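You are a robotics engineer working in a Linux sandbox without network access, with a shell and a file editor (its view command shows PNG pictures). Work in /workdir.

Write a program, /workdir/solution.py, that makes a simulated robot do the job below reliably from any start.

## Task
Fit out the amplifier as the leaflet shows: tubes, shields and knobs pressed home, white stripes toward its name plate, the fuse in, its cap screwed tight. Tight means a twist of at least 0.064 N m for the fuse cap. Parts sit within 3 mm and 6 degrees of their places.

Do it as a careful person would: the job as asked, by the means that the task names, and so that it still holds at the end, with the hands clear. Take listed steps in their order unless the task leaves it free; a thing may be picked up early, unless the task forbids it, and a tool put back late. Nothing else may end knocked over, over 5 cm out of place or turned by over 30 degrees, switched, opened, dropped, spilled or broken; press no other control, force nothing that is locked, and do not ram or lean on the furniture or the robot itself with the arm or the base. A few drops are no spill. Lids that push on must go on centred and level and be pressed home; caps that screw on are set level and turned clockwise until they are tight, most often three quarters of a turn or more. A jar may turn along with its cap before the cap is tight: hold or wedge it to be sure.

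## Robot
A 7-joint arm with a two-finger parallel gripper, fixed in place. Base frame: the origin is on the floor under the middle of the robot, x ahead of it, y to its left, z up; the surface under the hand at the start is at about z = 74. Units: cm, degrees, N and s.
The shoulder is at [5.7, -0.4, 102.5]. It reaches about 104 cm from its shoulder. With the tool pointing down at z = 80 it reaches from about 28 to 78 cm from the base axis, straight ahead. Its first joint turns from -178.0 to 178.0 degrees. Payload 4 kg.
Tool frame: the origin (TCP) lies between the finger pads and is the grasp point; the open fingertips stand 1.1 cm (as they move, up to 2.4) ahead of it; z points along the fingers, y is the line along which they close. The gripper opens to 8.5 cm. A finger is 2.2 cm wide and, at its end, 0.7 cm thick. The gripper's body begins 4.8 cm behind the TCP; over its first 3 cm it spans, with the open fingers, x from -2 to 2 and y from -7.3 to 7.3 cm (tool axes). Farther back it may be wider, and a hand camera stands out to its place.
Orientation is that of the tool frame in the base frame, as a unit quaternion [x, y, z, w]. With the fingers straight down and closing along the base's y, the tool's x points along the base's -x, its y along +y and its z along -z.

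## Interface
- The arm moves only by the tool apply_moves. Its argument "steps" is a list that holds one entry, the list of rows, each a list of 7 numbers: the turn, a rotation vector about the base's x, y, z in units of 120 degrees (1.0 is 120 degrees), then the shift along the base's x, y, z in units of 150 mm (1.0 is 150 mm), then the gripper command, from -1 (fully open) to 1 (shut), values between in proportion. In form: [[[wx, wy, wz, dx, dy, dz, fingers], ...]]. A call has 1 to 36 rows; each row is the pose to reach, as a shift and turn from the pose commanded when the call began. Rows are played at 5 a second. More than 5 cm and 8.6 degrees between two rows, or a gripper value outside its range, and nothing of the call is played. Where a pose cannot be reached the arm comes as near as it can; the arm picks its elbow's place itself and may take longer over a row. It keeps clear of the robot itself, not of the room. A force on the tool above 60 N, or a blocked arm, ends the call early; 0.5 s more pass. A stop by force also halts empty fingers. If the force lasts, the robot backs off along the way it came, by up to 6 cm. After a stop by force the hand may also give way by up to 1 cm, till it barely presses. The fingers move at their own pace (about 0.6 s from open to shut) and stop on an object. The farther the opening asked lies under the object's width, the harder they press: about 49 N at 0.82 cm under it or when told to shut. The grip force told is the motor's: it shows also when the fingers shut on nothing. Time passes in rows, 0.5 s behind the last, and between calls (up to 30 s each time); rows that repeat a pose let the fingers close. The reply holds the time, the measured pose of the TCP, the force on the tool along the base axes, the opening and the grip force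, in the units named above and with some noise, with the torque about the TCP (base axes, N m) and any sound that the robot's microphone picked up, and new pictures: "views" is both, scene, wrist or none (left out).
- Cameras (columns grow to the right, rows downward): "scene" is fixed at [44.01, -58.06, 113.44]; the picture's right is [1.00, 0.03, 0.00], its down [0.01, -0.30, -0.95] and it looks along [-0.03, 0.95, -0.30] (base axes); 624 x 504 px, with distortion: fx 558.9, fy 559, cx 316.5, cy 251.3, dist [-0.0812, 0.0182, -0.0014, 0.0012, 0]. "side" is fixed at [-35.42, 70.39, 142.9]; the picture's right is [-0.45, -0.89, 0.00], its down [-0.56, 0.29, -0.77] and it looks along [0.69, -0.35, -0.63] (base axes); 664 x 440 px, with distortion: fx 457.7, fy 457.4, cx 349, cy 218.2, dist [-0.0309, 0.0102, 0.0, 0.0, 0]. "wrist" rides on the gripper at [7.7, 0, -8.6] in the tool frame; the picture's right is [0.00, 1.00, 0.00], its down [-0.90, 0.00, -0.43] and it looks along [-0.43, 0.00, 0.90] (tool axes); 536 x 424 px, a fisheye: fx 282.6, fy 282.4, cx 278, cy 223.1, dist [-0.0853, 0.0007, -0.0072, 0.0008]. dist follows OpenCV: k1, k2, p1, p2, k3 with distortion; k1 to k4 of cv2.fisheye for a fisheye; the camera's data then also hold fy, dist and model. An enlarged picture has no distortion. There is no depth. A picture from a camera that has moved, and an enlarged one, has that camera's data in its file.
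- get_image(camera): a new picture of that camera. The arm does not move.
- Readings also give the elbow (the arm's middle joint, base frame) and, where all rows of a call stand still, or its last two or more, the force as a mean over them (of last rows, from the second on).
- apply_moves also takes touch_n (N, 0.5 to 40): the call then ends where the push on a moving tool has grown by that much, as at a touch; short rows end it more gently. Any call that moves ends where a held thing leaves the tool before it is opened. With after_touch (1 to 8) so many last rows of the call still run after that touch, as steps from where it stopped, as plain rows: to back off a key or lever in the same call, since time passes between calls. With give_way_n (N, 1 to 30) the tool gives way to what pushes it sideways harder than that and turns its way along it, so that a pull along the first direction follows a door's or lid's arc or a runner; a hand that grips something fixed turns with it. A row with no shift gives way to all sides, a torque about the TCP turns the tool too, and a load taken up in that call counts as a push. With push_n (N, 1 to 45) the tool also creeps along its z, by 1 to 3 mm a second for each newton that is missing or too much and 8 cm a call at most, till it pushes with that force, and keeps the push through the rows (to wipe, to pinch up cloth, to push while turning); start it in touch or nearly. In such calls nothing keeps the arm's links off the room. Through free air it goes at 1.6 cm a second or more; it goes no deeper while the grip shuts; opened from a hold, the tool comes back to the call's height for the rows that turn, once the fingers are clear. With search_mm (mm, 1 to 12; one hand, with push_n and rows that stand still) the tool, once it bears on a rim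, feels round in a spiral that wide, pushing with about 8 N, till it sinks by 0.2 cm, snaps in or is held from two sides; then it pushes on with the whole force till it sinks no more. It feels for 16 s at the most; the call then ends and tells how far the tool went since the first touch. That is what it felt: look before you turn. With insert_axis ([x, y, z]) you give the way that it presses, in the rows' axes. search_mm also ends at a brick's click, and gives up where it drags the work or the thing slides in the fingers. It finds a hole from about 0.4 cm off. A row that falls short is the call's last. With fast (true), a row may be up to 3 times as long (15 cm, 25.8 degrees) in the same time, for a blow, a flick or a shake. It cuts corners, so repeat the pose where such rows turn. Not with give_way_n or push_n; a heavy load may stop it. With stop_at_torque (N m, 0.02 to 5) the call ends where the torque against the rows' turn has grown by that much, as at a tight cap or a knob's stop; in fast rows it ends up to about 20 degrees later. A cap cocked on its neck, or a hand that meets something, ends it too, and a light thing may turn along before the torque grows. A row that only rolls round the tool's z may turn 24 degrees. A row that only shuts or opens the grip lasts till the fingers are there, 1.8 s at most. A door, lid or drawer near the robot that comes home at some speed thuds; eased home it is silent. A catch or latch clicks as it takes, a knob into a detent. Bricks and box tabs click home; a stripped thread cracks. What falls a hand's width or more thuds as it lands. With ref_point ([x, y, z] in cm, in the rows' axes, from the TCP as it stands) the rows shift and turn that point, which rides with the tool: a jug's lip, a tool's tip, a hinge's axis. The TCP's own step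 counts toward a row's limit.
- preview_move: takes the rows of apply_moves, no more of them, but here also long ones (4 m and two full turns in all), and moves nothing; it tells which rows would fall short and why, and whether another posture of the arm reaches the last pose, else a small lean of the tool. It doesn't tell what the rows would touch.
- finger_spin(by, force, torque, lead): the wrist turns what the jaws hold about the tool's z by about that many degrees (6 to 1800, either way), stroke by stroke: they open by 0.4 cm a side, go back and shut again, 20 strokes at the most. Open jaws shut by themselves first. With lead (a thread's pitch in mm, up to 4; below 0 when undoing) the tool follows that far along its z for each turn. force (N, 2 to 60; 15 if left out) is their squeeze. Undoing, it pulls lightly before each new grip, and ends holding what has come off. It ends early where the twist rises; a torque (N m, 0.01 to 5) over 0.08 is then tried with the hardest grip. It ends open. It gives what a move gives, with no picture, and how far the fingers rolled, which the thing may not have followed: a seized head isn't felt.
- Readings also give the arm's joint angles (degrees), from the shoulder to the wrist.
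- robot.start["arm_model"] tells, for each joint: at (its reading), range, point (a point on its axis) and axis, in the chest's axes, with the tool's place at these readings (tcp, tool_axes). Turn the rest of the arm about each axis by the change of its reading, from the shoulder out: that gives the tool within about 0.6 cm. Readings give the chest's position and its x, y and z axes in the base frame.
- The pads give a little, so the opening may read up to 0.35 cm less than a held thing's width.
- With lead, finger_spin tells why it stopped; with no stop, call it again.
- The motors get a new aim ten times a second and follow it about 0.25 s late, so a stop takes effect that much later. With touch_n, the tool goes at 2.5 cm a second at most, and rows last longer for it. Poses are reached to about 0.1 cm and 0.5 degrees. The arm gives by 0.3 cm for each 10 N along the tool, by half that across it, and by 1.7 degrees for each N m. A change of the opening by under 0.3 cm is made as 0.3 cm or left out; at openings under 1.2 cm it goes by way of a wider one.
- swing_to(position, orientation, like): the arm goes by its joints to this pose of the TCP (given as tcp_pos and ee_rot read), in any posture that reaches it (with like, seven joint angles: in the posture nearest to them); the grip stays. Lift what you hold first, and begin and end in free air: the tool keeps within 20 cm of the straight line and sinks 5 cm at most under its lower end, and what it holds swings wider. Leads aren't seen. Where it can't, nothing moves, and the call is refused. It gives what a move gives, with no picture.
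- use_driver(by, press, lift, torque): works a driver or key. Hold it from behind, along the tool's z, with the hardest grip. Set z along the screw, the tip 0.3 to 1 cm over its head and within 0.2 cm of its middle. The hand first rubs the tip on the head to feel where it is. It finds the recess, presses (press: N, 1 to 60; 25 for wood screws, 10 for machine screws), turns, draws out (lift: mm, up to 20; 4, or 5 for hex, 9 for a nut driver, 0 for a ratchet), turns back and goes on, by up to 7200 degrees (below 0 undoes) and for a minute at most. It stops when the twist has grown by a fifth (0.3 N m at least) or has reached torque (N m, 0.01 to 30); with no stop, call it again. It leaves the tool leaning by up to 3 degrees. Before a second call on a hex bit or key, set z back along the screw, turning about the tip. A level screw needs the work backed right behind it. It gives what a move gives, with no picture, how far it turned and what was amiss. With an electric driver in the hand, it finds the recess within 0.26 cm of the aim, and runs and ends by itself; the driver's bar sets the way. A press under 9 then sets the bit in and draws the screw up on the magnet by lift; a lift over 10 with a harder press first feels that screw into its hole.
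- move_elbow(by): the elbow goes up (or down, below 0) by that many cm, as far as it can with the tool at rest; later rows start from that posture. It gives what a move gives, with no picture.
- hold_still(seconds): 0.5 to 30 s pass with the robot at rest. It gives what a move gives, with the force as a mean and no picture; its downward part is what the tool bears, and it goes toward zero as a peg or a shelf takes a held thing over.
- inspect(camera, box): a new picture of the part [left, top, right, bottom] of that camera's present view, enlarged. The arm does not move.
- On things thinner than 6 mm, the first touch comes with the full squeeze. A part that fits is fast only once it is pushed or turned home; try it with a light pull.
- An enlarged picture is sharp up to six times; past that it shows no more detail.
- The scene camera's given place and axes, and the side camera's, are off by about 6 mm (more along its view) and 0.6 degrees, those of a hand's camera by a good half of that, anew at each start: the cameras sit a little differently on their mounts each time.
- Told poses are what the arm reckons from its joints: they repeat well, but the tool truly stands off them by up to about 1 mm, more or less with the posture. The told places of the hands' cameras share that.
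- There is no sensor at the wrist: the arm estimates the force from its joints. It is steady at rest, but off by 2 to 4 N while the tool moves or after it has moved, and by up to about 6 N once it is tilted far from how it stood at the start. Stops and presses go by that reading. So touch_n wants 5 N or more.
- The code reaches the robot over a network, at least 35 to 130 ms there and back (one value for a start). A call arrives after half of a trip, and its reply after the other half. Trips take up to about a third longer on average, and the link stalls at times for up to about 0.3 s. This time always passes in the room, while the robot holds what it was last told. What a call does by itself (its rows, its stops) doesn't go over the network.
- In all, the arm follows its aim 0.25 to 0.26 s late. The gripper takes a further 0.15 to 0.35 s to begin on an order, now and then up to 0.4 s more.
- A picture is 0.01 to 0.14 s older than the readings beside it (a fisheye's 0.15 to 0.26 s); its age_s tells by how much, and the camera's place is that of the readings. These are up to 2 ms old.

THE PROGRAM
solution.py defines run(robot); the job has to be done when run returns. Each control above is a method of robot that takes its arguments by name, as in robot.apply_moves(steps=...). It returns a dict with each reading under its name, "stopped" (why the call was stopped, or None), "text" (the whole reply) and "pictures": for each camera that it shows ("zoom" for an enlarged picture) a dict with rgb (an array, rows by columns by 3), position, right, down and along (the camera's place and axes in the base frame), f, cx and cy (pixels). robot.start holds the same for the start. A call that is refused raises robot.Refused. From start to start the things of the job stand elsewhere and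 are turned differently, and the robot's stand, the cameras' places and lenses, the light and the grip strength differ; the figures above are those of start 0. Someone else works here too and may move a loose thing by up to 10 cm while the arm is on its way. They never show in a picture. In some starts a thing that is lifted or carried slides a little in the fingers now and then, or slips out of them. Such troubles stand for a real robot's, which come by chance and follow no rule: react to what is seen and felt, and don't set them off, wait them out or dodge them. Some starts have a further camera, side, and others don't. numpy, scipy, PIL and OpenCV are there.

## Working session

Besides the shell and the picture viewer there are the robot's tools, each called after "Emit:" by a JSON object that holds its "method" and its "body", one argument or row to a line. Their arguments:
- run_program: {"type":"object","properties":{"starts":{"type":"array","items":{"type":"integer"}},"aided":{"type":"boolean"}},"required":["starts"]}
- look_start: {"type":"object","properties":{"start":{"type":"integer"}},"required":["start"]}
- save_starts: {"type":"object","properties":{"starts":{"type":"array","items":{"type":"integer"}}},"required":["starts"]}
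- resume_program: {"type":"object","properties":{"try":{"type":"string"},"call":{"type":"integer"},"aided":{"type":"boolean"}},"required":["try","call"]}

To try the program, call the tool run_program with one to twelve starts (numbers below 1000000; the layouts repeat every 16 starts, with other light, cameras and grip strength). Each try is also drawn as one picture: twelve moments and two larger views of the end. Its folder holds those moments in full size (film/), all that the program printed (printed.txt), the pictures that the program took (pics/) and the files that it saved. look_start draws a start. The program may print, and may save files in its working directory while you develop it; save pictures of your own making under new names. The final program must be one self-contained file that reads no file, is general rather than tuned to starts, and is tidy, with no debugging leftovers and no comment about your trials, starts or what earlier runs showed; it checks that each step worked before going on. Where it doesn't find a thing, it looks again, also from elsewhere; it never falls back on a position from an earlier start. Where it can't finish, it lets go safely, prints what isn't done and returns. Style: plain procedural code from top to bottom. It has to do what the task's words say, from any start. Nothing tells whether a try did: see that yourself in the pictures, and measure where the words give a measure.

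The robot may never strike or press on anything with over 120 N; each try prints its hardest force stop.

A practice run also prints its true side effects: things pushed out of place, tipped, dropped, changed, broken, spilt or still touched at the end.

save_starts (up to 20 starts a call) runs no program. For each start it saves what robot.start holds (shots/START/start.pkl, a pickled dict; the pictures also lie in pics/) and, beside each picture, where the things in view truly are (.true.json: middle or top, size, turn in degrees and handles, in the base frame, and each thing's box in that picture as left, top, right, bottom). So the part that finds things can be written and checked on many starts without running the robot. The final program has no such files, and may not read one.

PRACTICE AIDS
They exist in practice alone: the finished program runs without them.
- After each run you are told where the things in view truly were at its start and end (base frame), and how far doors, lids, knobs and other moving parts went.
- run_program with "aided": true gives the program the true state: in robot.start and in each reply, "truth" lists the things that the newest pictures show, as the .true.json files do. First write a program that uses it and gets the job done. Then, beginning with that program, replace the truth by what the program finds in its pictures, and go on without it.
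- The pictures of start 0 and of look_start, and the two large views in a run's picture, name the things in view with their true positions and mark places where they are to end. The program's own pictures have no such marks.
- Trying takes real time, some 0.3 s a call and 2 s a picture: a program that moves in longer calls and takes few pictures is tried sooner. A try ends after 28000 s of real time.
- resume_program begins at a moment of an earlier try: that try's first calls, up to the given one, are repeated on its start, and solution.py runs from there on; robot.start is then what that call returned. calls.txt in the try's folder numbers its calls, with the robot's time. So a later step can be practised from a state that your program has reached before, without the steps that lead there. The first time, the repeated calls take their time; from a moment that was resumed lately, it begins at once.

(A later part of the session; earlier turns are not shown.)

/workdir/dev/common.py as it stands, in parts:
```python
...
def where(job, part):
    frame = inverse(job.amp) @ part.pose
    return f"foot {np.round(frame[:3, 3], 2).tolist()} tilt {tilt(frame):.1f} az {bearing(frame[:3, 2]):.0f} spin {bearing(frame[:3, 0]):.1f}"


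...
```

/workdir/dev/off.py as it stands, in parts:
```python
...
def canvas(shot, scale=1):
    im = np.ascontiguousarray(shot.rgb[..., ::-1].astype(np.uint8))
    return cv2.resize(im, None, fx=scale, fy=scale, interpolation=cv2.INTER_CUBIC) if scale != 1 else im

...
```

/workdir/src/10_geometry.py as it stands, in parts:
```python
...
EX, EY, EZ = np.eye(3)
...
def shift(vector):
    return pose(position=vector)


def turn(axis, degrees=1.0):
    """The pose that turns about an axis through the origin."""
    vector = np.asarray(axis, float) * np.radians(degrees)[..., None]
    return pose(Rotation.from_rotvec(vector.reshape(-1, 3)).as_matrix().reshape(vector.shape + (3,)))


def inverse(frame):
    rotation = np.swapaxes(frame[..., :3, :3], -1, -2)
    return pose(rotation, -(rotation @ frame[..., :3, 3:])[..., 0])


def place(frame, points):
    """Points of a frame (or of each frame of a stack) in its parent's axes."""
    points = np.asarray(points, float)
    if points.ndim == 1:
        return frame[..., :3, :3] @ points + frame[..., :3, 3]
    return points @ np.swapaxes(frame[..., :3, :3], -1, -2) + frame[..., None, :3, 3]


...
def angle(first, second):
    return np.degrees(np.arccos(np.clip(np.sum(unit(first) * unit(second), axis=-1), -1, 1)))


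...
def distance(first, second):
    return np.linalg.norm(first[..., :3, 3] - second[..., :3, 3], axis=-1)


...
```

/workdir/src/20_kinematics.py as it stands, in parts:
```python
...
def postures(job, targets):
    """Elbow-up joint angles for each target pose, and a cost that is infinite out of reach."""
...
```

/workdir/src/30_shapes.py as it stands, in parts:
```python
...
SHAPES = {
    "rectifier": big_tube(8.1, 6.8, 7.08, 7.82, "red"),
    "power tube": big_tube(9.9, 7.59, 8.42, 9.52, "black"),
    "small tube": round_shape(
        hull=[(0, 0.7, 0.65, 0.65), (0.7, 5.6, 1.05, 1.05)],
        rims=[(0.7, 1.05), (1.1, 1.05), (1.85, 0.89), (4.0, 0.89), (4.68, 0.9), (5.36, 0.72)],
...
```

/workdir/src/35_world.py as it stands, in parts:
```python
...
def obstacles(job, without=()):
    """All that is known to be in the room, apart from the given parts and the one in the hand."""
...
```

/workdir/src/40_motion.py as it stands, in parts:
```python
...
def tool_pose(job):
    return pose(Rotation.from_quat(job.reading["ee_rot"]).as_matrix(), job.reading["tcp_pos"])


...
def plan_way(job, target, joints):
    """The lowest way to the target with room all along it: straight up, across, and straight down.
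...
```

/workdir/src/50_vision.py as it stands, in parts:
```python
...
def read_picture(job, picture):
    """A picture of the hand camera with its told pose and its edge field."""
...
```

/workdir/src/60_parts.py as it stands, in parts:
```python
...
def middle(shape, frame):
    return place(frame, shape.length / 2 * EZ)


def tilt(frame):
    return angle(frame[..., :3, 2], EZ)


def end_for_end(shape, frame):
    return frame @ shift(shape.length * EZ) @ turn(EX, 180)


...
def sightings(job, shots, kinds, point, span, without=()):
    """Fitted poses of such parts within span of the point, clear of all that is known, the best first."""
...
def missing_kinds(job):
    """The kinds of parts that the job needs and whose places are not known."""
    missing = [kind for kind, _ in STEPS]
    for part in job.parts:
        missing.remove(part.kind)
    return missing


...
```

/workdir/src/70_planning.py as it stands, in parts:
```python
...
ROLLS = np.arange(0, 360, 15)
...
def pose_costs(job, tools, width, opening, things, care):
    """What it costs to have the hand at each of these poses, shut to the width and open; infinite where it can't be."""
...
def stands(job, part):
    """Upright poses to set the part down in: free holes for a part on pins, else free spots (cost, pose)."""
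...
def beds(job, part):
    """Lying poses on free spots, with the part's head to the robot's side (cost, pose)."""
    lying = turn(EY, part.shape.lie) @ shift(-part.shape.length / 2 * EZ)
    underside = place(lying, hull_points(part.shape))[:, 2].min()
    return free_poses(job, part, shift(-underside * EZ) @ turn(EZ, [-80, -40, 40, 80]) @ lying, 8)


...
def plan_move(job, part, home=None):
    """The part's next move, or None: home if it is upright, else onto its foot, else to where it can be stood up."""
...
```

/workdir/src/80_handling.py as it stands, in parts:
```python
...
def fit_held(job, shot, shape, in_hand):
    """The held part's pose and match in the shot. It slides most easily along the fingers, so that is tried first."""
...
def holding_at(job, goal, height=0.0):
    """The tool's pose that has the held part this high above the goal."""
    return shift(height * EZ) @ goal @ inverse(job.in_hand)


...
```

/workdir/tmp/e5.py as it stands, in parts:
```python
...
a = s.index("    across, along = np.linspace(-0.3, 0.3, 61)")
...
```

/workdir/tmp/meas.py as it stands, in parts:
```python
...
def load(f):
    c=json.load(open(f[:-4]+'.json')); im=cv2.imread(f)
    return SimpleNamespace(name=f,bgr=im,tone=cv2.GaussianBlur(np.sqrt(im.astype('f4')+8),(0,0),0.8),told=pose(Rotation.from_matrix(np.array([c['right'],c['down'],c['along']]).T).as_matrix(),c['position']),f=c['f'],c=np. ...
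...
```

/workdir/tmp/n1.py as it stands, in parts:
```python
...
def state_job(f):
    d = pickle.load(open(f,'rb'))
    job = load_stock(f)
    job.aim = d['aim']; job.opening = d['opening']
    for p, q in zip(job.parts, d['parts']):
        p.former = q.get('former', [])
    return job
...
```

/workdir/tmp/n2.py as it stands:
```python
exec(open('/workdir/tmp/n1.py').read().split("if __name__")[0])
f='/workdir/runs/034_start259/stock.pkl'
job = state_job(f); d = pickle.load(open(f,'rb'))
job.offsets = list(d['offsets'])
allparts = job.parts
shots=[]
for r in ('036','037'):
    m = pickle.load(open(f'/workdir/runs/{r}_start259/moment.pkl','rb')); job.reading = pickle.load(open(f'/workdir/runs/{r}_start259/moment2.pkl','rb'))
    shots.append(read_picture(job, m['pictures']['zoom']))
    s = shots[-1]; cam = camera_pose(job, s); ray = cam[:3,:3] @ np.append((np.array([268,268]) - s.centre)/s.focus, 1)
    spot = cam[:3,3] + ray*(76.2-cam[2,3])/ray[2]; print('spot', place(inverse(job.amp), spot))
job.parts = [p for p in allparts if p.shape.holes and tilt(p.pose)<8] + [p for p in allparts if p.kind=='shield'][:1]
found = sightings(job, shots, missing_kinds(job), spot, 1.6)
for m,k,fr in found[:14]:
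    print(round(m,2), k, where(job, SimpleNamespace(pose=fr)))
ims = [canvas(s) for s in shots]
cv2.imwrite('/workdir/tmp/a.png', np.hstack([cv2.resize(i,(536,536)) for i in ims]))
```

```bash
cd /workdir && sed -i "s/for r in ('036','037')/for r in sys.argv[1:3]/" tmp/n2.py && python3 tmp/n2.py 038 039; sed -n 55,135p src/50_vision.py
```

```text
spot [ 22.96 -14.89  76.19]
spot [ 23.43 -15.01  76.19]
0.66 knob foot [24.43, -13.9, 75.21] tilt 0.7 az -175 spin 45.1
0.64 knob foot [24.46, -13.89, 75.29] tilt 7.1 az -169 spin 172.6
0.63 knob foot [24.4, -13.92, 75.14] tilt 4.9 az 42 spin 45.0
0.63 knob foot [24.47, -13.89, 75.27] tilt 7.1 az -180 spin 151.7
0.31 knob foot [24.67, -13.79, 76.06] tilt 49.1 az -161 spin -166.2
0.22 knob foot [24.51, -13.89, 77.06] tilt 151.6 az -163 spin 13.3
0.19 shield foot [23.37, -13.57, 75.86] tilt 82.5 az 11 spin 10.2
0.17 shield foot [24.57, -14.04, 75.27] tilt 4.4 az -73 spin 45.0
0.15 fuse cap foot [23.6, -14.34, 76.03] tilt 92.6 az 29 spin -151.1
0.15 shield foot [25.47, -14.63, 76.74] tilt 82.8 az 106 spin 107.0
0.12 fuse cap foot [24.01, -13.7, 76.65] tilt 123.1 az -27 spin 146.6
0.11 fuse cap foot [24.71, -14.71, 76.22] tilt 88.0 az 115 spin 110.9
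0.1 fuse cap foot [24.32, -13.85, 77.35] tilt 157.0 az -48 spin 131.2
0.11 shield foot [23.27, -14.52, 78.03] tilt 96.9 az 67 spin -119.1
    return np.all((pixels > border) & (pixels < np.array(shot.rgb.shape[1::-1]) - 1 - border), axis=-1)


def snap(job, point, size):
    """An enlarged picture of the hand camera that shows a ball of this radius round the point."""
    rest(job)
    local = place(inverse(job.aim @ CAMERA_MOUNT @ job.camera_error), point)
    rim = local + size * unit(np.cross(local, ring(np.arange(0, 360, 45))))
    pixels = project(job.lens, rim)
    centre, half = (pixels.max(0) + pixels.min(0)) / 2, np.maximum(np.ptp(pixels, axis=0) / 2, 42)
    limit = np.array(job.lens.rgb.shape[1::-1])
    corners = np.concatenate([np.clip(centre - half, 0, limit - 40), np.clip(centre + half, 40, limit)])
    reply = job.robot.inspect(camera="wrist", box=[int(round(value)) for value in corners])
    watch(job, reply)
    return read_picture(job, reply["pictures"]["zoom"])


def view_candidates(job, point, reach):
    """Tool poses that have the point in the free part of the hand camera's view, and the ways to their cameras."""
    outward = bearing(point - job.shoulder)
    leans = np.vstack([[0, 0], grid(outward + np.arange(0, 360, 60), [16, 32])])
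    tools = (turn(ring(leans[:, 0] + 90), -leans[:, 1])[:, None]
             @ turn(EZ, outward + 180 + np.arange(-150, 151, 30)) @ FINGERS_DOWN).reshape(-1, 4, 4)
    tools = np.concatenate([tools, pose(job.aim[:3, :3])[None]])
    sights = unit(np.array([[0, -0.1, 1], [0, -0.45, 1], [-0.38, -0.25, 1], [0.38, -0.25, 1]]))
    tools, sights = np.repeat(tools, len(sights), axis=0), np.tile(sights, (len(tools), 1))
    cameras = tools @ CAMERA_MOUNT
    ways = -(cameras[:, :3, :3] @ sights[..., None])[..., 0]
    return shift(point + reach * ways - cameras[:, :3, 3]) @ tools, ways


def look_at(job, point, size, reach, wanted=EZ, earlier=(), without=(), eagerness=1.0):
    """Goes where the hand camera sees the point, from near the wanted side and not as in the earlier shots."""
    tools, ways = view_candidates(job, point, reach)
    joints, cost = postures(job, tools)
    cost = cost + eagerness * angle(ways, wanted) / 20 + np.abs(joints - job.reading["joint angles"]).max(axis=1) / 70
    for shot in earlier:
        cost += np.maximum(34 - angle(ways, shot.told[:3, 3] - point), 0) / 4
    things, screens = obstacles(job), obstacles(job, without)
    probes = point + np.vstack([[0, 0, 0.3], ring(np.arange(0, 360, 60)) * min(0.4 * size, 1.5) + 0.3 * EZ])
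    order = np.argsort(cost)[:min(np.isfinite(cost).sum(), 200)]
    cost[order] += [6 * out_of_sight(screens, probes, point + reach * way).mean() for way in ways[order]]
    for index in order[np.argsort(cost[order])]:
        if (hand_clearance(job, tools[index:index + 1], job.reading["finger_gap"], things)[0] > 2.0
                and plan_way(job, tools[index], joints[index])):
            travel(job, tools[index])
            return snap(job, point, size)
    if reach > 44:
        raise Trouble("no place to look from")
    travel(job, aloft(job, bearing(job.aim[:3, 3])))
    return look_at(job, point, size, reach + 6, wanted, earlier, without, eagerness)


# ---------------------------------------------------------------- fitting outlines to pictures

def self_hidden(shape, points, eye):
    """Which points the shape's own opaque pieces hide from the eye, all in the shape's frame."""
    foot, head, lower, upper = shape.opaque.T[:, :, None]
    rays = eye - points
    ends = (np.stack([foot + 0.01, head - 0.01]) - points[:, 2]) / (rays[:, 2] + 1e-9)
    enter, leave = np.maximum(ends.min(axis=0), 0), np.minimum(ends.max(axis=0), 1)
    closest = -np.sum(points[:, :2] * rays[:, :2], axis=1) / (np.sum(rays[:, :2] ** 2, axis=1) + 1e-9)
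    spots = points + np.stack([enter, leave, np.clip(closest, enter, leave)])[..., None] * rays
    radius = lower + (upper - lower) * (spots[..., 2] - foot) / (head - foot)
    return np.any((enter < leave) & (np.hypot(spots[..., 0], spots[..., 1]) < radius - 0.02), axis=(0, 1))


def round_outline(shape, eye, spacing):
    """Points on the edges that a round shape shows to the eye, and the edges' directions there."""
    points, directions = [], []
    for height, radius in shape.rims:
        spokes = ring(np.linspace(0, 360, int(2 * np.pi * radius / spacing) + 4, endpoint=False))
        points.append(spokes * radius + height * EZ)
        directions.append(spokes[:, [1, 0, 2]] * [-1, 1, 0])
    for foot, head, lower, upper in shape.sides:
        taper = (upper - lower) / (head - foot)
        cosine = (lower + taper * (eye[2] - foot)) / max(np.hypot(eye[0], eye[1]), 1e-6)
        if abs(cosine) < 1:
            count = int((head - foot) * np.hypot(*unit(eye - foot * EZ)[:2]) / spacing) + 1
            heights = foot + (np.arange(count)[:, None] + 0.5) / count * (head - foot)
            for spoke in ring(bearing(eye) + np.degrees(np.arccos(cosine)) * np.array([-1, 1])):
```

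View /workdir/tmp/a.png

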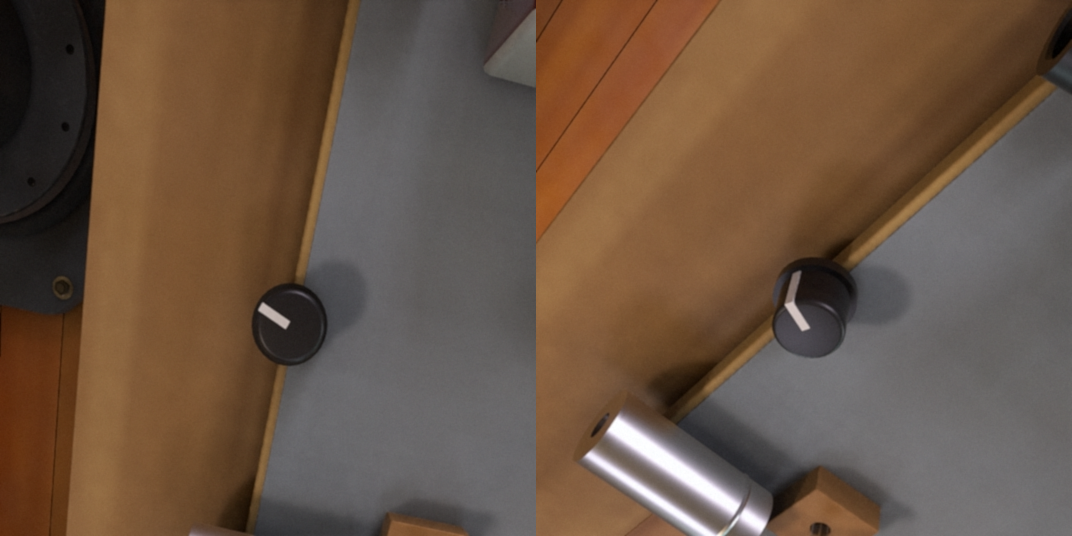

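Emit:
{"method": "resume_program", "body": {
  "try": "033_start259",
  "call": 90
}}

```text
start 259: the program ran to its end; ended at 155 s after 1 calls; force stops 0; side effects: none; picture: runs/040_start259/film.png
truly, at the start (base frame, cm): glass fuse middle [47.0, 15.2, 76.8], turned -45.0 degrees; rectifier tube middle [4.5, 75.1, 75.6], turned -114.0 degrees; black power tube middle [6.5, 48.5, 76.8], turned -120.0 degrees; black power tube middle [13.1, 70.4, 80.6], turned -45.0 degrees; small glass tube middle [7.4, 54.8, 78.7], turned -45.0 degrees; tube shield middle [26.0, 28.6, 76.6], turned 29.0 degrees; small glass tube middle [12.7, 60.1, 78.7], turned -45.0 degrees; tube shield middle [44.4, 10.4, 76.6], turned 136.0 degrees; small glass tube middle [18.0, 65.4, 78.7], turned -45.0 degrees; tube shield middle [54.5, 34.7, 76.6], turned 40.0 degrees; control knob middle [37.5, 15.6, 76.1], turned -65.0 degrees; control knob middle [60.0, 37.6, 74.9], turned -120.0 degrees; fuse cap middle [30.5, 23.2, 76.3], turned -37.0 degrees; amplifier chassis middle [30.1, 42.8, 81.2], turned -45.0 degrees; amplifier board middle [30.1, 42.8, 75.3], turned -45.0 degrees; amplifier leaflet middle [46.4, 66.6, 87.3], turned -52.0 degrees
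truly, at the end (base frame, cm): glass fuse middle [47.0, 15.2, 76.8], turned -45.0 degrees; rectifier tube middle [4.5, 75.1, 75.6], turned -114.0 degrees; black power tube middle [6.5, 48.5, 76.8], turned -120.0 degrees; black power tube middle [13.1, 70.4, 80.6], turned -45.0 degrees; small glass tube middle [7.4, 54.8, 78.7], turned -45.0 degrees; tube shield middle [26.0, 28.6, 76.6], turned 29.0 degrees; small glass tube middle [12.7, 60.1, 78.7], turned -45.0 degrees; tube shield middle [44.4, 10.4, 76.6], turned 136.0 degrees; small glass tube middle [18.0, 65.4, 78.7], turned -45.0 degrees; tube shield middle [54.5, 34.7, 76.6], turned 40.0 degrees; control knob middle [37.5, 15.6, 76.1], turned -65.0 degrees; control knob middle [60.0, 37.6, 74.9], turned -120.0 degrees; fuse cap middle [30.5, 23.2, 76.3], turned -37.0 degrees; amplifier chassis middle [30.1, 42.8, 81.2], turned -45.0 degrees; amplifier board middle [30.1, 42.8, 75.3], turned -45.0 degrees; amplifier leaflet middle [46.4, 66.6, 87.3], turned -52.0 degrees
2.38 times; it has an f, cx and cy of its own
t: 154.8
tcp_pos: [32.65, 30.97, 92.55]
ee_rot: [0.012, 1.0, 0.001, 0.002]
wrist_force: [-2.0, -0.1, -0.5]
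mean force: [-1.92, -0.1, -0.47]
ft_torque: [0.02, -0.28, 0.19]
finger_gap: 8.53
grasp_force: 0.1
joint angles: [48.7, 21.1, -0.6, 104.4, 0.4, 54.3, 129.1]
elbow: [16.41, 11.01, 141.7]
chest position: [-0.0, 0.01, 102.48]
chest axes: [[1.0, 0.0, 0.0], [0.0, 1.0, 0.0], [0.0, 0.0, 1.0]]
```

Emit:
{"method": "resume_program", "body": {
  "try": "033_start259",
  "call": 93
}}

```text
start 259: the program ran to its end; ended at 158 s after 1 calls; force stops 0; side effects: none; picture: runs/041_start259/film.png
truly, at the start (base frame, cm): glass fuse middle [47.0, 15.2, 76.8], turned -45.0 degrees; rectifier tube middle [4.5, 75.1, 75.6], turned -114.0 degrees; black power tube middle [6.5, 48.5, 76.8], turned -120.0 degrees; black power tube middle [13.1, 70.4, 80.6], turned -45.0 degrees; small glass tube middle [7.4, 54.8, 78.7], turned -45.0 degrees; tube shield middle [26.0, 28.6, 76.6], turned 29.0 degrees; small glass tube middle [12.7, 60.1, 78.7], turned -45.0 degrees; tube shield middle [44.4, 10.4, 76.6], turned 136.0 degrees; small glass tube middle [18.0, 65.4, 78.7], turned -45.0 degrees; tube shield middle [54.5, 34.7, 76.6], turned 40.0 degrees; control knob middle [37.5, 15.6, 76.1], turned -65.0 degrees; control knob middle [60.0, 37.6, 74.9], turned -120.0 degrees; fuse cap middle [30.5, 23.2, 76.3], turned -37.0 degrees; amplifier chassis middle [30.1, 42.8, 81.2], turned -45.0 degrees; amplifier board middle [30.1, 42.8, 75.3], turned -45.0 degrees; amplifier leaflet middle [46.4, 66.6, 87.3], turned -52.0 degrees
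truly, at the end (base frame, cm): glass fuse middle [47.0, 15.2, 76.8], turned -45.0 degrees; rectifier tube middle [4.5, 75.1, 75.6], turned -114.0 degrees; black power tube middle [6.5, 48.5, 76.8], turned -120.0 degrees; black power tube middle [13.1, 70.4, 80.6], turned -45.0 degrees; small glass tube middle [7.4, 54.8, 78.7], turned -45.0 degrees; tube shield middle [26.0, 28.6, 76.6], turned 29.0 degrees; small glass tube middle [12.7, 60.1, 78.7], turned -45.0 degrees; tube shield middle [44.4, 10.4, 76.6], turned 136.0 degrees; small glass tube middle [18.0, 65.4, 78.7], turned -45.0 degrees; tube shield middle [54.5, 34.7, 76.6], turned 40.0 degrees; control knob middle [37.5, 15.6, 76.1], turned -65.0 degrees; control knob middle [60.0, 37.6, 74.9], turned -120.0 degrees; fuse cap middle [30.5, 23.2, 76.3], turned -37.0 degrees; amplifier chassis middle [30.1, 42.8, 81.2], turned -45.0 degrees; amplifier board middle [30.1, 42.8, 75.3], turned -45.0 degrees; amplifier leaflet middle [46.4, 66.6, 87.3], turned -52.0 degrees
2.22 times; it has an f, cx and cy of its own
t: 157.8
tcp_pos: [22.25, 43.39, 87.58]
ee_rot: [-0.246, 0.959, -0.134, 0.035]
wrist_force: [-0.3, -1.0, 1.2]
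mean force: [-0.28, -1.01, 1.29]
ft_torque: [0.28, 0.05, 0.05]
finger_gap: 8.53
grasp_force: 0.1
joint angles: [73.3, 39.1, -5.3, 85.7, 14.9, 68.2, 123.9]
elbow: [14.11, 25.21, 135.2]
chest position: [-0.0, 0.01, 102.48]
chest axes: [[1.0, 0.0, 0.0], [0.0, 1.0, 0.0], [0.0, 0.0, 1.0]]
```

```bash
cd /workdir && python3 tmp/n2.py 040 041
```

```text
spot [  3.83 -12.57  76.19]
spot [  6.6  -13.83  76.19]
0.65 shield foot [3.95, -12.05, 76.69] tilt 90.2 az -15 spin 163.2
0.65 shield foot [3.95, -12.05, 76.69] tilt 90.2 az -15 spin 163.2
0.65 shield foot [3.95, -12.05, 76.69] tilt 90.2 az -15 spin 163.2
0.65 shield foot [3.95, -12.05, 76.69] tilt 90.2 az -15 spin 167.8
0.65 shield foot [3.95, -12.05, 76.69] tilt 90.2 az -15 spin -139.3
0.51 shield foot [10.13, -13.75, 76.67] tilt 90.4 az 165 spin -16.7
0.36 fuse cap foot [5.97, -13.06, 81.0] tilt 82.6 az 90 spin 90.9
0.34 fuse cap foot [3.86, -12.31, 76.82] tilt 90.9 az -15 spin 163.6
0.33 fuse cap foot [5.45, -10.91, 76.1] tilt 92.8 az -105 spin 71.7
0.32 fuse cap foot [4.6, -13.85, 76.77] tilt 94.7 az 89 spin -83.8
0.31 fuse cap foot [4.64, -13.78, 76.0] tilt 88.4 az 75 spin 67.7
0.28 fuse cap foot [5.19, -10.08, 81.4] tilt 95.1 az -90 spin 87.2
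0.26 fuse cap foot [5.62, -10.08, 81.37] tilt 95.2 az -90 spin 95.3
0.24 fuse cap foot [4.91, -13.04, 81.06] tilt 88.5 az 75 spin 76.0
```

View /workdir/tmp/a.png

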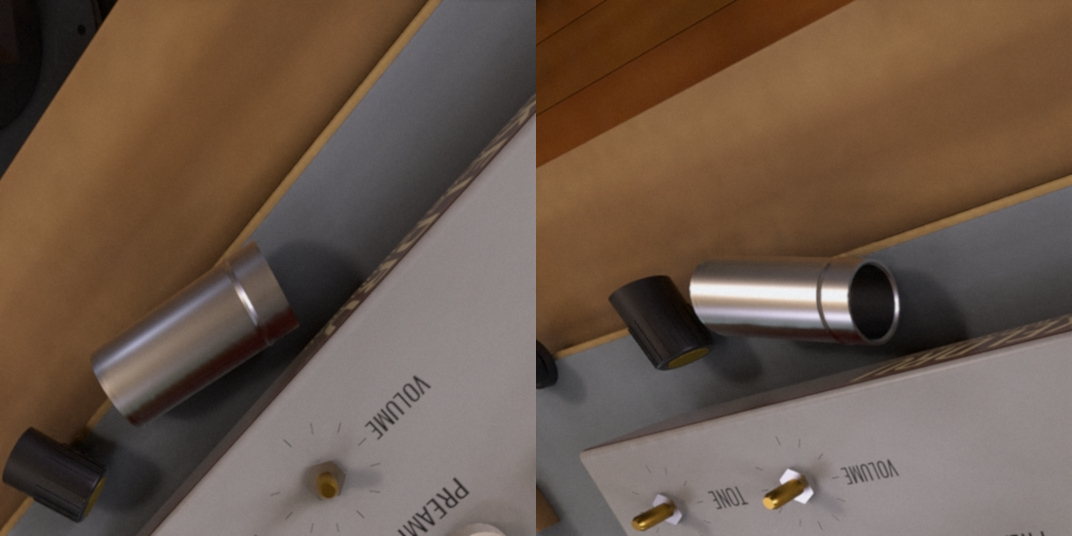

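```bash
cd /workdir && cat > tmp/n3.py <<'E'
exec(open('/workdir/tmp/n1.py').read().split("if __name__")[0])
def keep(*a, **k): pass
f='/workdir/runs/034_start259/state_0740.9.pkl'
job = state_job(f); d = pickle.load(open(f,'rb')); job.offsets = list(d['offsets'])
m = pickle.load(open('/workdir/runs/035_start259/moment.pkl','rb')); job.reading = pickle.load(open('/workdir/runs/035_start259/moment2.pkl','rb'))
job.aim = tool_pose(job)
for p in job.parts: print(p.kind, p.fitted, where(job,p))
for b in job.bystanders: print((inverse(job.amp)@b[0])[:3,3], b[1])
part = min([p for p in job.parts if p.kind=='shield'], key=lambda p: distance(p.pose, job.aim))
home = job.amp @ shift([-5.5,-1.8,80.2])
t=time.process_time(); mv = plan_move(job, part, home); print('plan', time.process_time()-t, mv.cost, mv.width, angle(mv.grasp[:3,2],-EZ))
part.pose = end_for_end(part.shape, part.pose)
t=time.process_time(); mv = plan_move(job, part, home); print('plan flipped', time.process_time()-t, mv.cost, mv.width, angle(mv.grasp[:3,2],-EZ))
part.pose = end_for_end(part.shape, part.pose)
shot = read_picture(job, m['pictures']['zoom'])
job.held = part; job.in_hand = inverse(job.aim) @ shift(1.5*EZ) @ part.pose
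fr, match = fit_held(job, shot, part.shape, job.in_hand); print(match, inverse(job.aim)@fr)
job.in_hand = inverse(job.aim)@fr
t=time.process_time()
goals = np.array([goal @ spin for _, goal in stands(job, part) + beds(job, part) for spin in turn(EZ, ROLLS)])
cost = pose_costs(job, goals @ inverse(job.in_hand), 2.84, 3.44, obstacles(job), 0.3) + tilt(goals) / 20
print('aside', time.process_time()-t, np.sort(cost)[:20])
for i in np.argsort(cost)[:5]:
    tg = holding_at(job, goals[i], 1.8); j, s = postures(job, tg[None]); t=time.process_time(); w = plan_way(job, tg, j[0]); print(j, s, w is not None, time.process_time()-t)
cv2.imwrite('/workdir/tmp/a.png', canvas(shot))
E
python3 tmp/n3.py
```

```text
small tube True foot [-5.5, -1.8, 80.4] tilt 0.0 az 0 spin 0.0
small tube True foot [5.5, -1.8, 80.4] tilt 0.0 az 0 spin 0.0
power tube True foot [0.0, 5.5, 80.4] tilt 0.0 az 0 spin 0.0
small tube True foot [0.0, -1.8, 80.4] tilt 0.0 az 0 spin 0.0
fuse False foot [31.5, -7.5, 75.2] tilt 0.0 az 0 spin 0.0
shield False foot [33.15, -9.57, 76.71] tilt 91.0 az -92 spin 88.9
shield False foot [4.03, -12.03, 76.6] tilt 90.5 az -15 spin 163.5
power tube True foot [5.2, 5.5, 80.4] tilt 0.0 az 0 spin 0.0
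rectifier True foot [-5.2, 5.5, 80.4] tilt 0.0 az 0 spin 0.0
shield False foot [19.83, 11.86, 76.69] tilt 90.2 az -5 spin 172.8
fuse cap False foot [13.85, -12.09, 76.49] tilt 91.9 az -75 spin 84.8
knob False foot [24.82, 17.52, 74.04] tilt 0.7 az 155 spin 45.1
knob False foot [24.52, -13.92, 75.15] tilt 1.1 az 133 spin 45.1
[-5.07 30.16 85.05] [21.   4.5 15.2]
[52.68 19.91 41.5 ] [12.6 15.6 41.5]
[52.68 19.91 43.  ] [10. 12. 43.]
plan 2.0302165700000003 7.289434895409397 6.4 90.00000000000001
plan flipped 1.6150364699999997 7.203756098911583 6.4 90.00000000000001
0.5982214935053767 [[ 0.25  0.07 -0.97  6.11]
 [-0.26  0.97  0.   -0.04]
 [ 0.93  0.25  0.26  0.51]
 [ 0.    0.    0.    1.  ]]
aside 0.05915608999999922 [5.16 5.16 5.16 5.16 5.16 5.16 5.16 5.16 7.2  7.2  7.2  7.2  7.2  7.2  7.2  7.27 7.34 7.34 7.34 7.34]
[[34.95 44.68  1.11 89.65 17.43 51.08 63.23]] [0.] True 0.11832140000000013
[[ 23.96  46.17  -0.55  86.28  -9.65  59.91 -30.11]] [0.] True 0.0979659100000001
[[ 20.46  45.04  -1.09  88.93 -17.37  51.39 -62.37]] [0.] True 0.10114104999999984
[[  0.65  47.95  -0.56  85.12  -9.75  59.28 -30.21]] [0.] True 0.10023287000000014
[[ 7.52 46.9   0.59 87.53  9.75 57.99 30.69]] [0.] True 0.09743443999999979
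```

Emit:
{"method": "resume_program", "body": {
  "try": "033_start259",
  "call": 114
}}

```text
start 259: the program ran to its end; ended at 208 s after 1 calls; force stops 0; side effects: none; picture: runs/042_start259/film.png
truly, at the start (base frame, cm): glass fuse middle [47.0, 15.2, 76.8], turned -45.0 degrees; rectifier tube middle [4.5, 75.1, 75.6], turned -114.0 degrees; black power tube middle [6.5, 48.5, 76.8], turned -120.0 degrees; black power tube middle [13.1, 70.4, 80.6], turned -45.0 degrees; small glass tube middle [7.4, 54.8, 78.7], turned -45.0 degrees; tube shield middle [26.0, 28.6, 76.6], turned 29.0 degrees; small glass tube middle [12.7, 60.1, 78.7], turned -45.0 degrees; tube shield middle [44.4, 10.4, 76.6], turned 136.0 degrees; small glass tube middle [18.0, 65.4, 78.7], turned -45.0 degrees; tube shield middle [54.5, 34.7, 76.6], turned 40.0 degrees; control knob middle [37.5, 15.6, 76.1], turned -65.0 degrees; control knob middle [60.0, 37.6, 74.9], turned -120.0 degrees; fuse cap middle [30.5, 23.2, 76.3], turned -37.0 degrees; amplifier chassis middle [30.1, 42.8, 81.2], turned -45.0 degrees; amplifier board middle [30.1, 42.8, 75.3], turned -45.0 degrees; amplifier leaflet middle [46.4, 66.6, 87.3], turned -52.0 degrees
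truly, at the end (base frame, cm): glass fuse middle [47.0, 15.2, 76.8], turned -45.0 degrees; rectifier tube middle [4.5, 75.1, 75.6], turned -114.0 degrees; black power tube middle [6.5, 48.5, 76.8], turned -120.0 degrees; black power tube middle [13.1, 70.4, 80.6], turned -45.0 degrees; small glass tube middle [7.4, 54.8, 78.7], turned -45.0 degrees; tube shield middle [26.0, 28.6, 76.6], turned 29.0 degrees; small glass tube middle [12.7, 60.1, 78.7], turned -45.0 degrees; tube shield middle [44.4, 10.4, 76.6], turned 136.0 degrees; small glass tube middle [18.0, 65.4, 78.7], turned -45.0 degrees; tube shield middle [54.5, 34.7, 76.6], turned 40.0 degrees; control knob middle [37.5, 15.6, 76.1], turned -65.0 degrees; control knob middle [60.0, 37.6, 74.9], turned -120.0 degrees; fuse cap middle [30.5, 23.2, 76.3], turned -37.0 degrees; orange t-shirt middle [80.6, 19.1, 77.6], its own corners (two of the hem, then the upper outer ends) [[86.6, 13.9, 74.5], [80.9, 18.4, 74.5], [84.1, 29.6, 74.5], [79.1, 9.8, 74.5]], the middle of its top edge [76.3, 26.7, 74.9], 20% lying open; shirt basket middle [81.5, 19.6, 78.5], turned 45.0 degrees; amplifier chassis middle [30.1, 42.8, 81.2], turned -45.0 degrees
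2.38 times; it has an f, cx and cy of its own
t: 207.8
tcp_pos: [60.17, 33.85, 92.66]
ee_rot: [0.192, 0.981, 0.0, 0.0]
wrist_force: [-1.4, 0.2, 0.4]
mean force: [-1.4, 0.12, 0.39]
ft_torque: [0.04, -0.17, 0.19]
finger_gap: 8.53
grasp_force: 0.1
joint angles: [29.6, 51.6, -6.3, 47.9, 5.1, 80.7, 123.4]
elbow: [34.91, 15.81, 128.6]
chest position: [-0.0, 0.01, 102.48]
chest axes: [[1.0, 0.0, 0.0], [0.0, 1.0, 0.0], [0.0, 0.0, 1.0]]
```

Emit:
{"method": "resume_program", "body": {
  "try": "033_start259",
  "call": 117
}}

```text
start 259: the program ran to its end; ended at 211 s after 1 calls; force stops 0; side effects: none; picture: runs/043_start259/film.png
truly, at the start (base frame, cm): glass fuse middle [47.0, 15.2, 76.8], turned -45.0 degrees; rectifier tube middle [4.5, 75.1, 75.6], turned -114.0 degrees; black power tube middle [6.5, 48.5, 76.8], turned -120.0 degrees; black power tube middle [13.1, 70.4, 80.6], turned -45.0 degrees; small glass tube middle [7.4, 54.8, 78.7], turned -45.0 degrees; tube shield middle [26.0, 28.6, 76.6], turned 29.0 degrees; small glass tube middle [12.7, 60.1, 78.7], turned -45.0 degrees; tube shield middle [44.4, 10.4, 76.6], turned 136.0 degrees; small glass tube middle [18.0, 65.4, 78.7], turned -45.0 degrees; tube shield middle [54.5, 34.7, 76.6], turned 40.0 degrees; control knob middle [37.5, 15.6, 76.1], turned -65.0 degrees; control knob middle [60.0, 37.6, 74.9], turned -120.0 degrees; fuse cap middle [30.5, 23.2, 76.3], turned -37.0 degrees; amplifier chassis middle [30.1, 42.8, 81.2], turned -45.0 degrees; amplifier board middle [30.1, 42.8, 75.3], turned -45.0 degrees; amplifier leaflet middle [46.4, 66.6, 87.3], turned -52.0 degrees
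truly, at the end (base frame, cm): glass fuse middle [47.0, 15.2, 76.8], turned -45.0 degrees; rectifier tube middle [4.5, 75.1, 75.6], turned -114.0 degrees; black power tube middle [6.5, 48.5, 76.8], turned -120.0 degrees; black power tube middle [13.1, 70.4, 80.6], turned -45.0 degrees; small glass tube middle [7.4, 54.8, 78.7], turned -45.0 degrees; tube shield middle [26.0, 28.6, 76.6], turned 29.0 degrees; small glass tube middle [12.7, 60.1, 78.7], turned -45.0 degrees; tube shield middle [44.4, 10.4, 76.6], turned 136.0 degrees; small glass tube middle [18.0, 65.4, 78.7], turned -45.0 degrees; tube shield middle [54.5, 34.7, 76.6], turned 40.0 degrees; control knob middle [37.5, 15.6, 76.1], turned -65.0 degrees; control knob middle [60.0, 37.6, 74.9], turned -120.0 degrees; fuse cap middle [30.5, 23.2, 76.3], turned -37.0 degrees; amplifier leaflet middle [46.4, 66.6, 87.3], turned -52.0 degrees; amplifier chassis middle [30.1, 42.8, 81.2], turned -45.0 degrees; amplifier board middle [30.1, 42.8, 75.3], turned -45.0 degrees
2.22 times; it has an f, cx and cy of its own
t: 211.0
tcp_pos: [51.73, 46.96, 89.58]
ee_rot: [-0.071, 0.988, -0.062, 0.124]
wrist_force: [-1.2, 0.8, 0.1]
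mean force: [-1.24, 0.85, 0.09]
ft_torque: [0.05, -0.09, -0.06]
finger_gap: 8.53
grasp_force: 0.1
joint angles: [50.5, 51.6, -5.8, 55.9, 21.4, 70.1, 127.4]
elbow: [27.41, 25.11, 128.6]
chest position: [-0.0, 0.01, 102.48]
chest axes: [[1.0, 0.0, 0.0], [0.0, 1.0, 0.0], [0.0, 0.0, 1.0]]
```

```bash
cd /workdir && python3 tmp/n2.py 042 043; cat > tmp/n4.py <<'E'
exec(open('/workdir/tmp/n1.py').read().split("if __name__")[0])
f='/workdir/runs/034_start259/stock.pkl'
job = state_job(f); d = pickle.load(open(f,'rb'))
job.offsets = list(d['offsets'])
allparts = job.parts
shots=[]
for r in ('040','041'):
    m = pickle.load(open(f'/workdir/runs/{r}_start259/moment.pkl','rb')); job.reading = pickle.load(open(f'/workdir/runs/{r}_start259/moment2.pkl','rb'))
    shots.append(read_picture(job, m['pictures']['zoom']))
job.parts = [p for p in allparts if p.shape.holes]
for s in [(4,-12.5),(5,-11.2),(6,-11.2),(7.4,-11.2),(6,-12.5),(7.4,-12.8)]:
    spot = place(job.amp, [*s, 76.2])
    found = sightings(job, shots, missing_kinds(job), spot, 1.6)
    print(s, [(round(m,2), k, np.round(place(inverse(job.amp), middle(SHAPES[k], fr)),1).tolist(), round(tilt(fr))) for m,k,fr in found if m>0.33])
E
python3 tmp/n4.py
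```

```text
spot [19.44 11.51 76.19]
spot [21.33  9.46 76.19]
0.72 shield foot [19.73, 11.86, 76.76] tilt 90.6 az -5 spin 173.0
0.71 shield foot [19.73, 11.86, 76.76] tilt 90.5 az -5 spin -146.4
0.49 shield foot [19.8, 12.07, 76.59] tilt 84.1 az 2 spin -1.1
0.47 shield foot [19.77, 12.07, 76.61] tilt 87.0 az 2 spin 1.2
0.38 shield foot [24.12, 10.75, 76.84] tilt 94.2 az -96 spin 86.9
0.35 shield foot [26.18, 12.36, 76.92] tilt 92.9 az -178 spin 1.3
0.33 shield foot [23.32, 13.84, 77.45] tilt 94.4 az -90 spin 90.3
0.3 shield foot [22.45, 4.49, 76.64] tilt 85.8 az 84 spin 87.1
0.26 shield foot [19.41, 7.45, 77.09] tilt 85.6 az 90 spin 90.2
0.29 fuse cap foot [19.72, 11.93, 76.86] tilt 91.3 az -5 spin -164.4
0.23 shield foot [19.24, 13.91, 76.48] tilt 93.8 az -90 spin 94.3
0.21 fuse cap foot [20.85, 10.91, 75.93] tilt 82.3 az 90 spin 90.8
0.07 knob foot [19.78, 11.94, 76.4] tilt 92.1 az -21 spin 160.5
0.02 knob foot [20.04, 11.65, 77.12] tilt 127.5 az 5 spin -177.2
(4, -12.5) [(np.float64(0.65), 'shield', [7.0, -12.9, 76.7], 90), (np.float64(0.65), 'shield', [7.0, -12.9, 76.7], 90), (np.float64(0.65), 'shield', [7.0, -12.9, 76.7], 90), (np.float64(0.51), 'shield', [7.0, -12.9, 76.6], 90), (np.float64(0.41), 'shield', [7.0, -13.2, 76.7], 90), (np.float64(0.51), 'knob', [3.5, -11.0, 81.3], 96), (np.float64(0.47), 'knob', [5.1, -11.0, 81.5], 96), (np.float64(0.47), 'knob', [3.5, -11.0, 81.3], 97), (np.float64(0.4), 'fuse cap', [5.4, -12.2, 76.8], 91), (np.float64(0.34), 'fuse cap', [5.0, -11.6, 81.4], 83)]
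(5, -11.2) [(np.float64(0.65), 'shield', [7.0, -12.9, 76.7], 90), (np.float64(0.65), 'shield', [7.0, -12.9, 76.7], 90), (np.float64(0.65), 'shield', [7.0, -12.9, 76.7], 90), (np.float64(0.51), 'shield', [7.0, -12.9, 76.6], 90), (np.float64(0.48), 'shield', [7.1, -12.9, 77.1], 84), (np.float64(0.35), 'shield', [4.8, -6.9, 81.4], 83), (np.float64(0.47), 'knob', [5.1, -11.0, 81.5], 96), (np.float64(0.47), 'knob', [3.1, -11.0, 80.8], 97), (np.float64(0.46), 'knob', [3.2, -11.0, 80.6], 97), (np.float64(0.38), 'fuse cap', [5.4, -12.2, 76.9], 91), (np.float64(0.36), 'fuse cap', [3.2, -11.5, 76.3], 85), (np.float64(0.34), 'knob', [7.3, -11.2, 76.3], 89)]
(6, -11.2) [(np.float64(0.65), 'shield', [7.0, -12.9, 76.7], 90), (np.float64(0.65), 'shield', [7.0, -12.9, 76.7], 90), (np.float64(0.65), 'shield', [7.0, -12.9, 76.7], 90), (np.float64(0.65), 'shield', [7.0, -12.9, 76.7], 90), (np.float64(0.65), 'shield', [7.0, -12.9, 76.7], 90), (np.float64(0.51), 'shield', [7.0, -12.9, 76.6], 90), (np.float64(0.5), 'knob', [3.8, -11.0, 81.1], 97), (np.float64(0.46), 'knob', [5.1, -11.0, 81.4], 96), (np.float64(0.39), 'fuse cap', [3.7, -11.5, 76.4], 85), (np.float64(0.39), 'fuse cap', [3.7, -12.4, 76.5], 95), (np.float64(0.35), 'knob', [8.7, -10.9, 76.6], 93), (np.float64(0.34), 'knob', [8.3, -11.0, 76.7], 85)]
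(7.4, -11.2) [(np.float64(0.65), 'shield', [7.0, -12.9, 76.7], 90), (np.float64(0.65), 'shield', [7.0, -12.9, 76.7], 90), (np.float64(0.65), 'shield', [7.0, -12.9, 76.7], 90), (np.float64(0.65), 'shield', [7.0, -12.9, 76.7], 90), (np.float64(0.65), 'shield', [7.0, -12.9, 76.7], 90), (np.float64(0.51), 'shield', [7.0, -12.9, 76.6], 90), (np.float64(0.46), 'knob', [5.1, -11.0, 81.4], 96), (np.float64(0.46), 'knob', [6.5, -11.0, 81.3], 96), (np.float64(0.36), 'fuse cap', [4.9, -11.5, 76.3], 85), (np.float64(0.35), 'fuse cap', [5.6, -11.5, 80.6], 97), (np.float64(0.34), 'fuse cap', [5.1, -12.4, 76.0], 93), (np.float64(0.37), 'knob', [8.6, -11.5, 76.3], 89), (np.float64(0.34), 'knob', [8.7, -10.9, 76.5], 93)]
(6, -12.5) [(np.float64(0.65), 'shield', [7.0, -12.9, 76.7], 90), (np.float64(0.65), 'shield', [7.0, -12.9, 76.7], 90), (np.float64(0.65), 'shield', [7.0, -12.9, 76.7], 90), (np.float64(0.65), 'shield', [7.0, -12.9, 76.7], 90), (np.float64(0.51), 'shield', [7.0, -12.9, 76.6], 90), (np.float64(0.47), 'knob', [5.1, -11.0, 81.5], 96), (np.float64(0.47), 'knob', [4.1, -11.0, 80.7], 98), (np.float64(0.37), 'fuse cap', [3.7, -12.3, 76.5], 95), (np.float64(0.38), 'knob', [7.6, -11.0, 76.5], 77), (np.float64(0.37), 'knob', [7.7, -11.0, 76.4], 85)]
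(7.4, -12.8) [(np.float64(0.65), 'shield', [7.0, -12.9, 76.7], 90), (np.float64(0.65), 'shield', [7.0, -12.9, 76.7], 90), (np.float64(0.65), 'shield', [7.0, -12.9, 76.7], 90), (np.float64(0.65), 'shield', [7.0, -12.9, 76.7], 90), (np.float64(0.65), 'shield', [7.0, -12.9, 76.7], 90), (np.float64(0.51), 'shield', [7.0, -12.9, 76.6], 90), (np.float64(0.48), 'knob', [6.3, -11.0, 80.9], 97), (np.float64(0.36), 'fuse cap', [5.0, -11.6, 81.3], 83), (np.float64(0.39), 'knob', [6.3, -11.0, 81.5], 94), (np.float64(0.34), 'knob', [8.7, -10.9, 76.5], 93), (np.float64(0.33), 'knob', [8.4, -11.2, 76.4], 76)]
```

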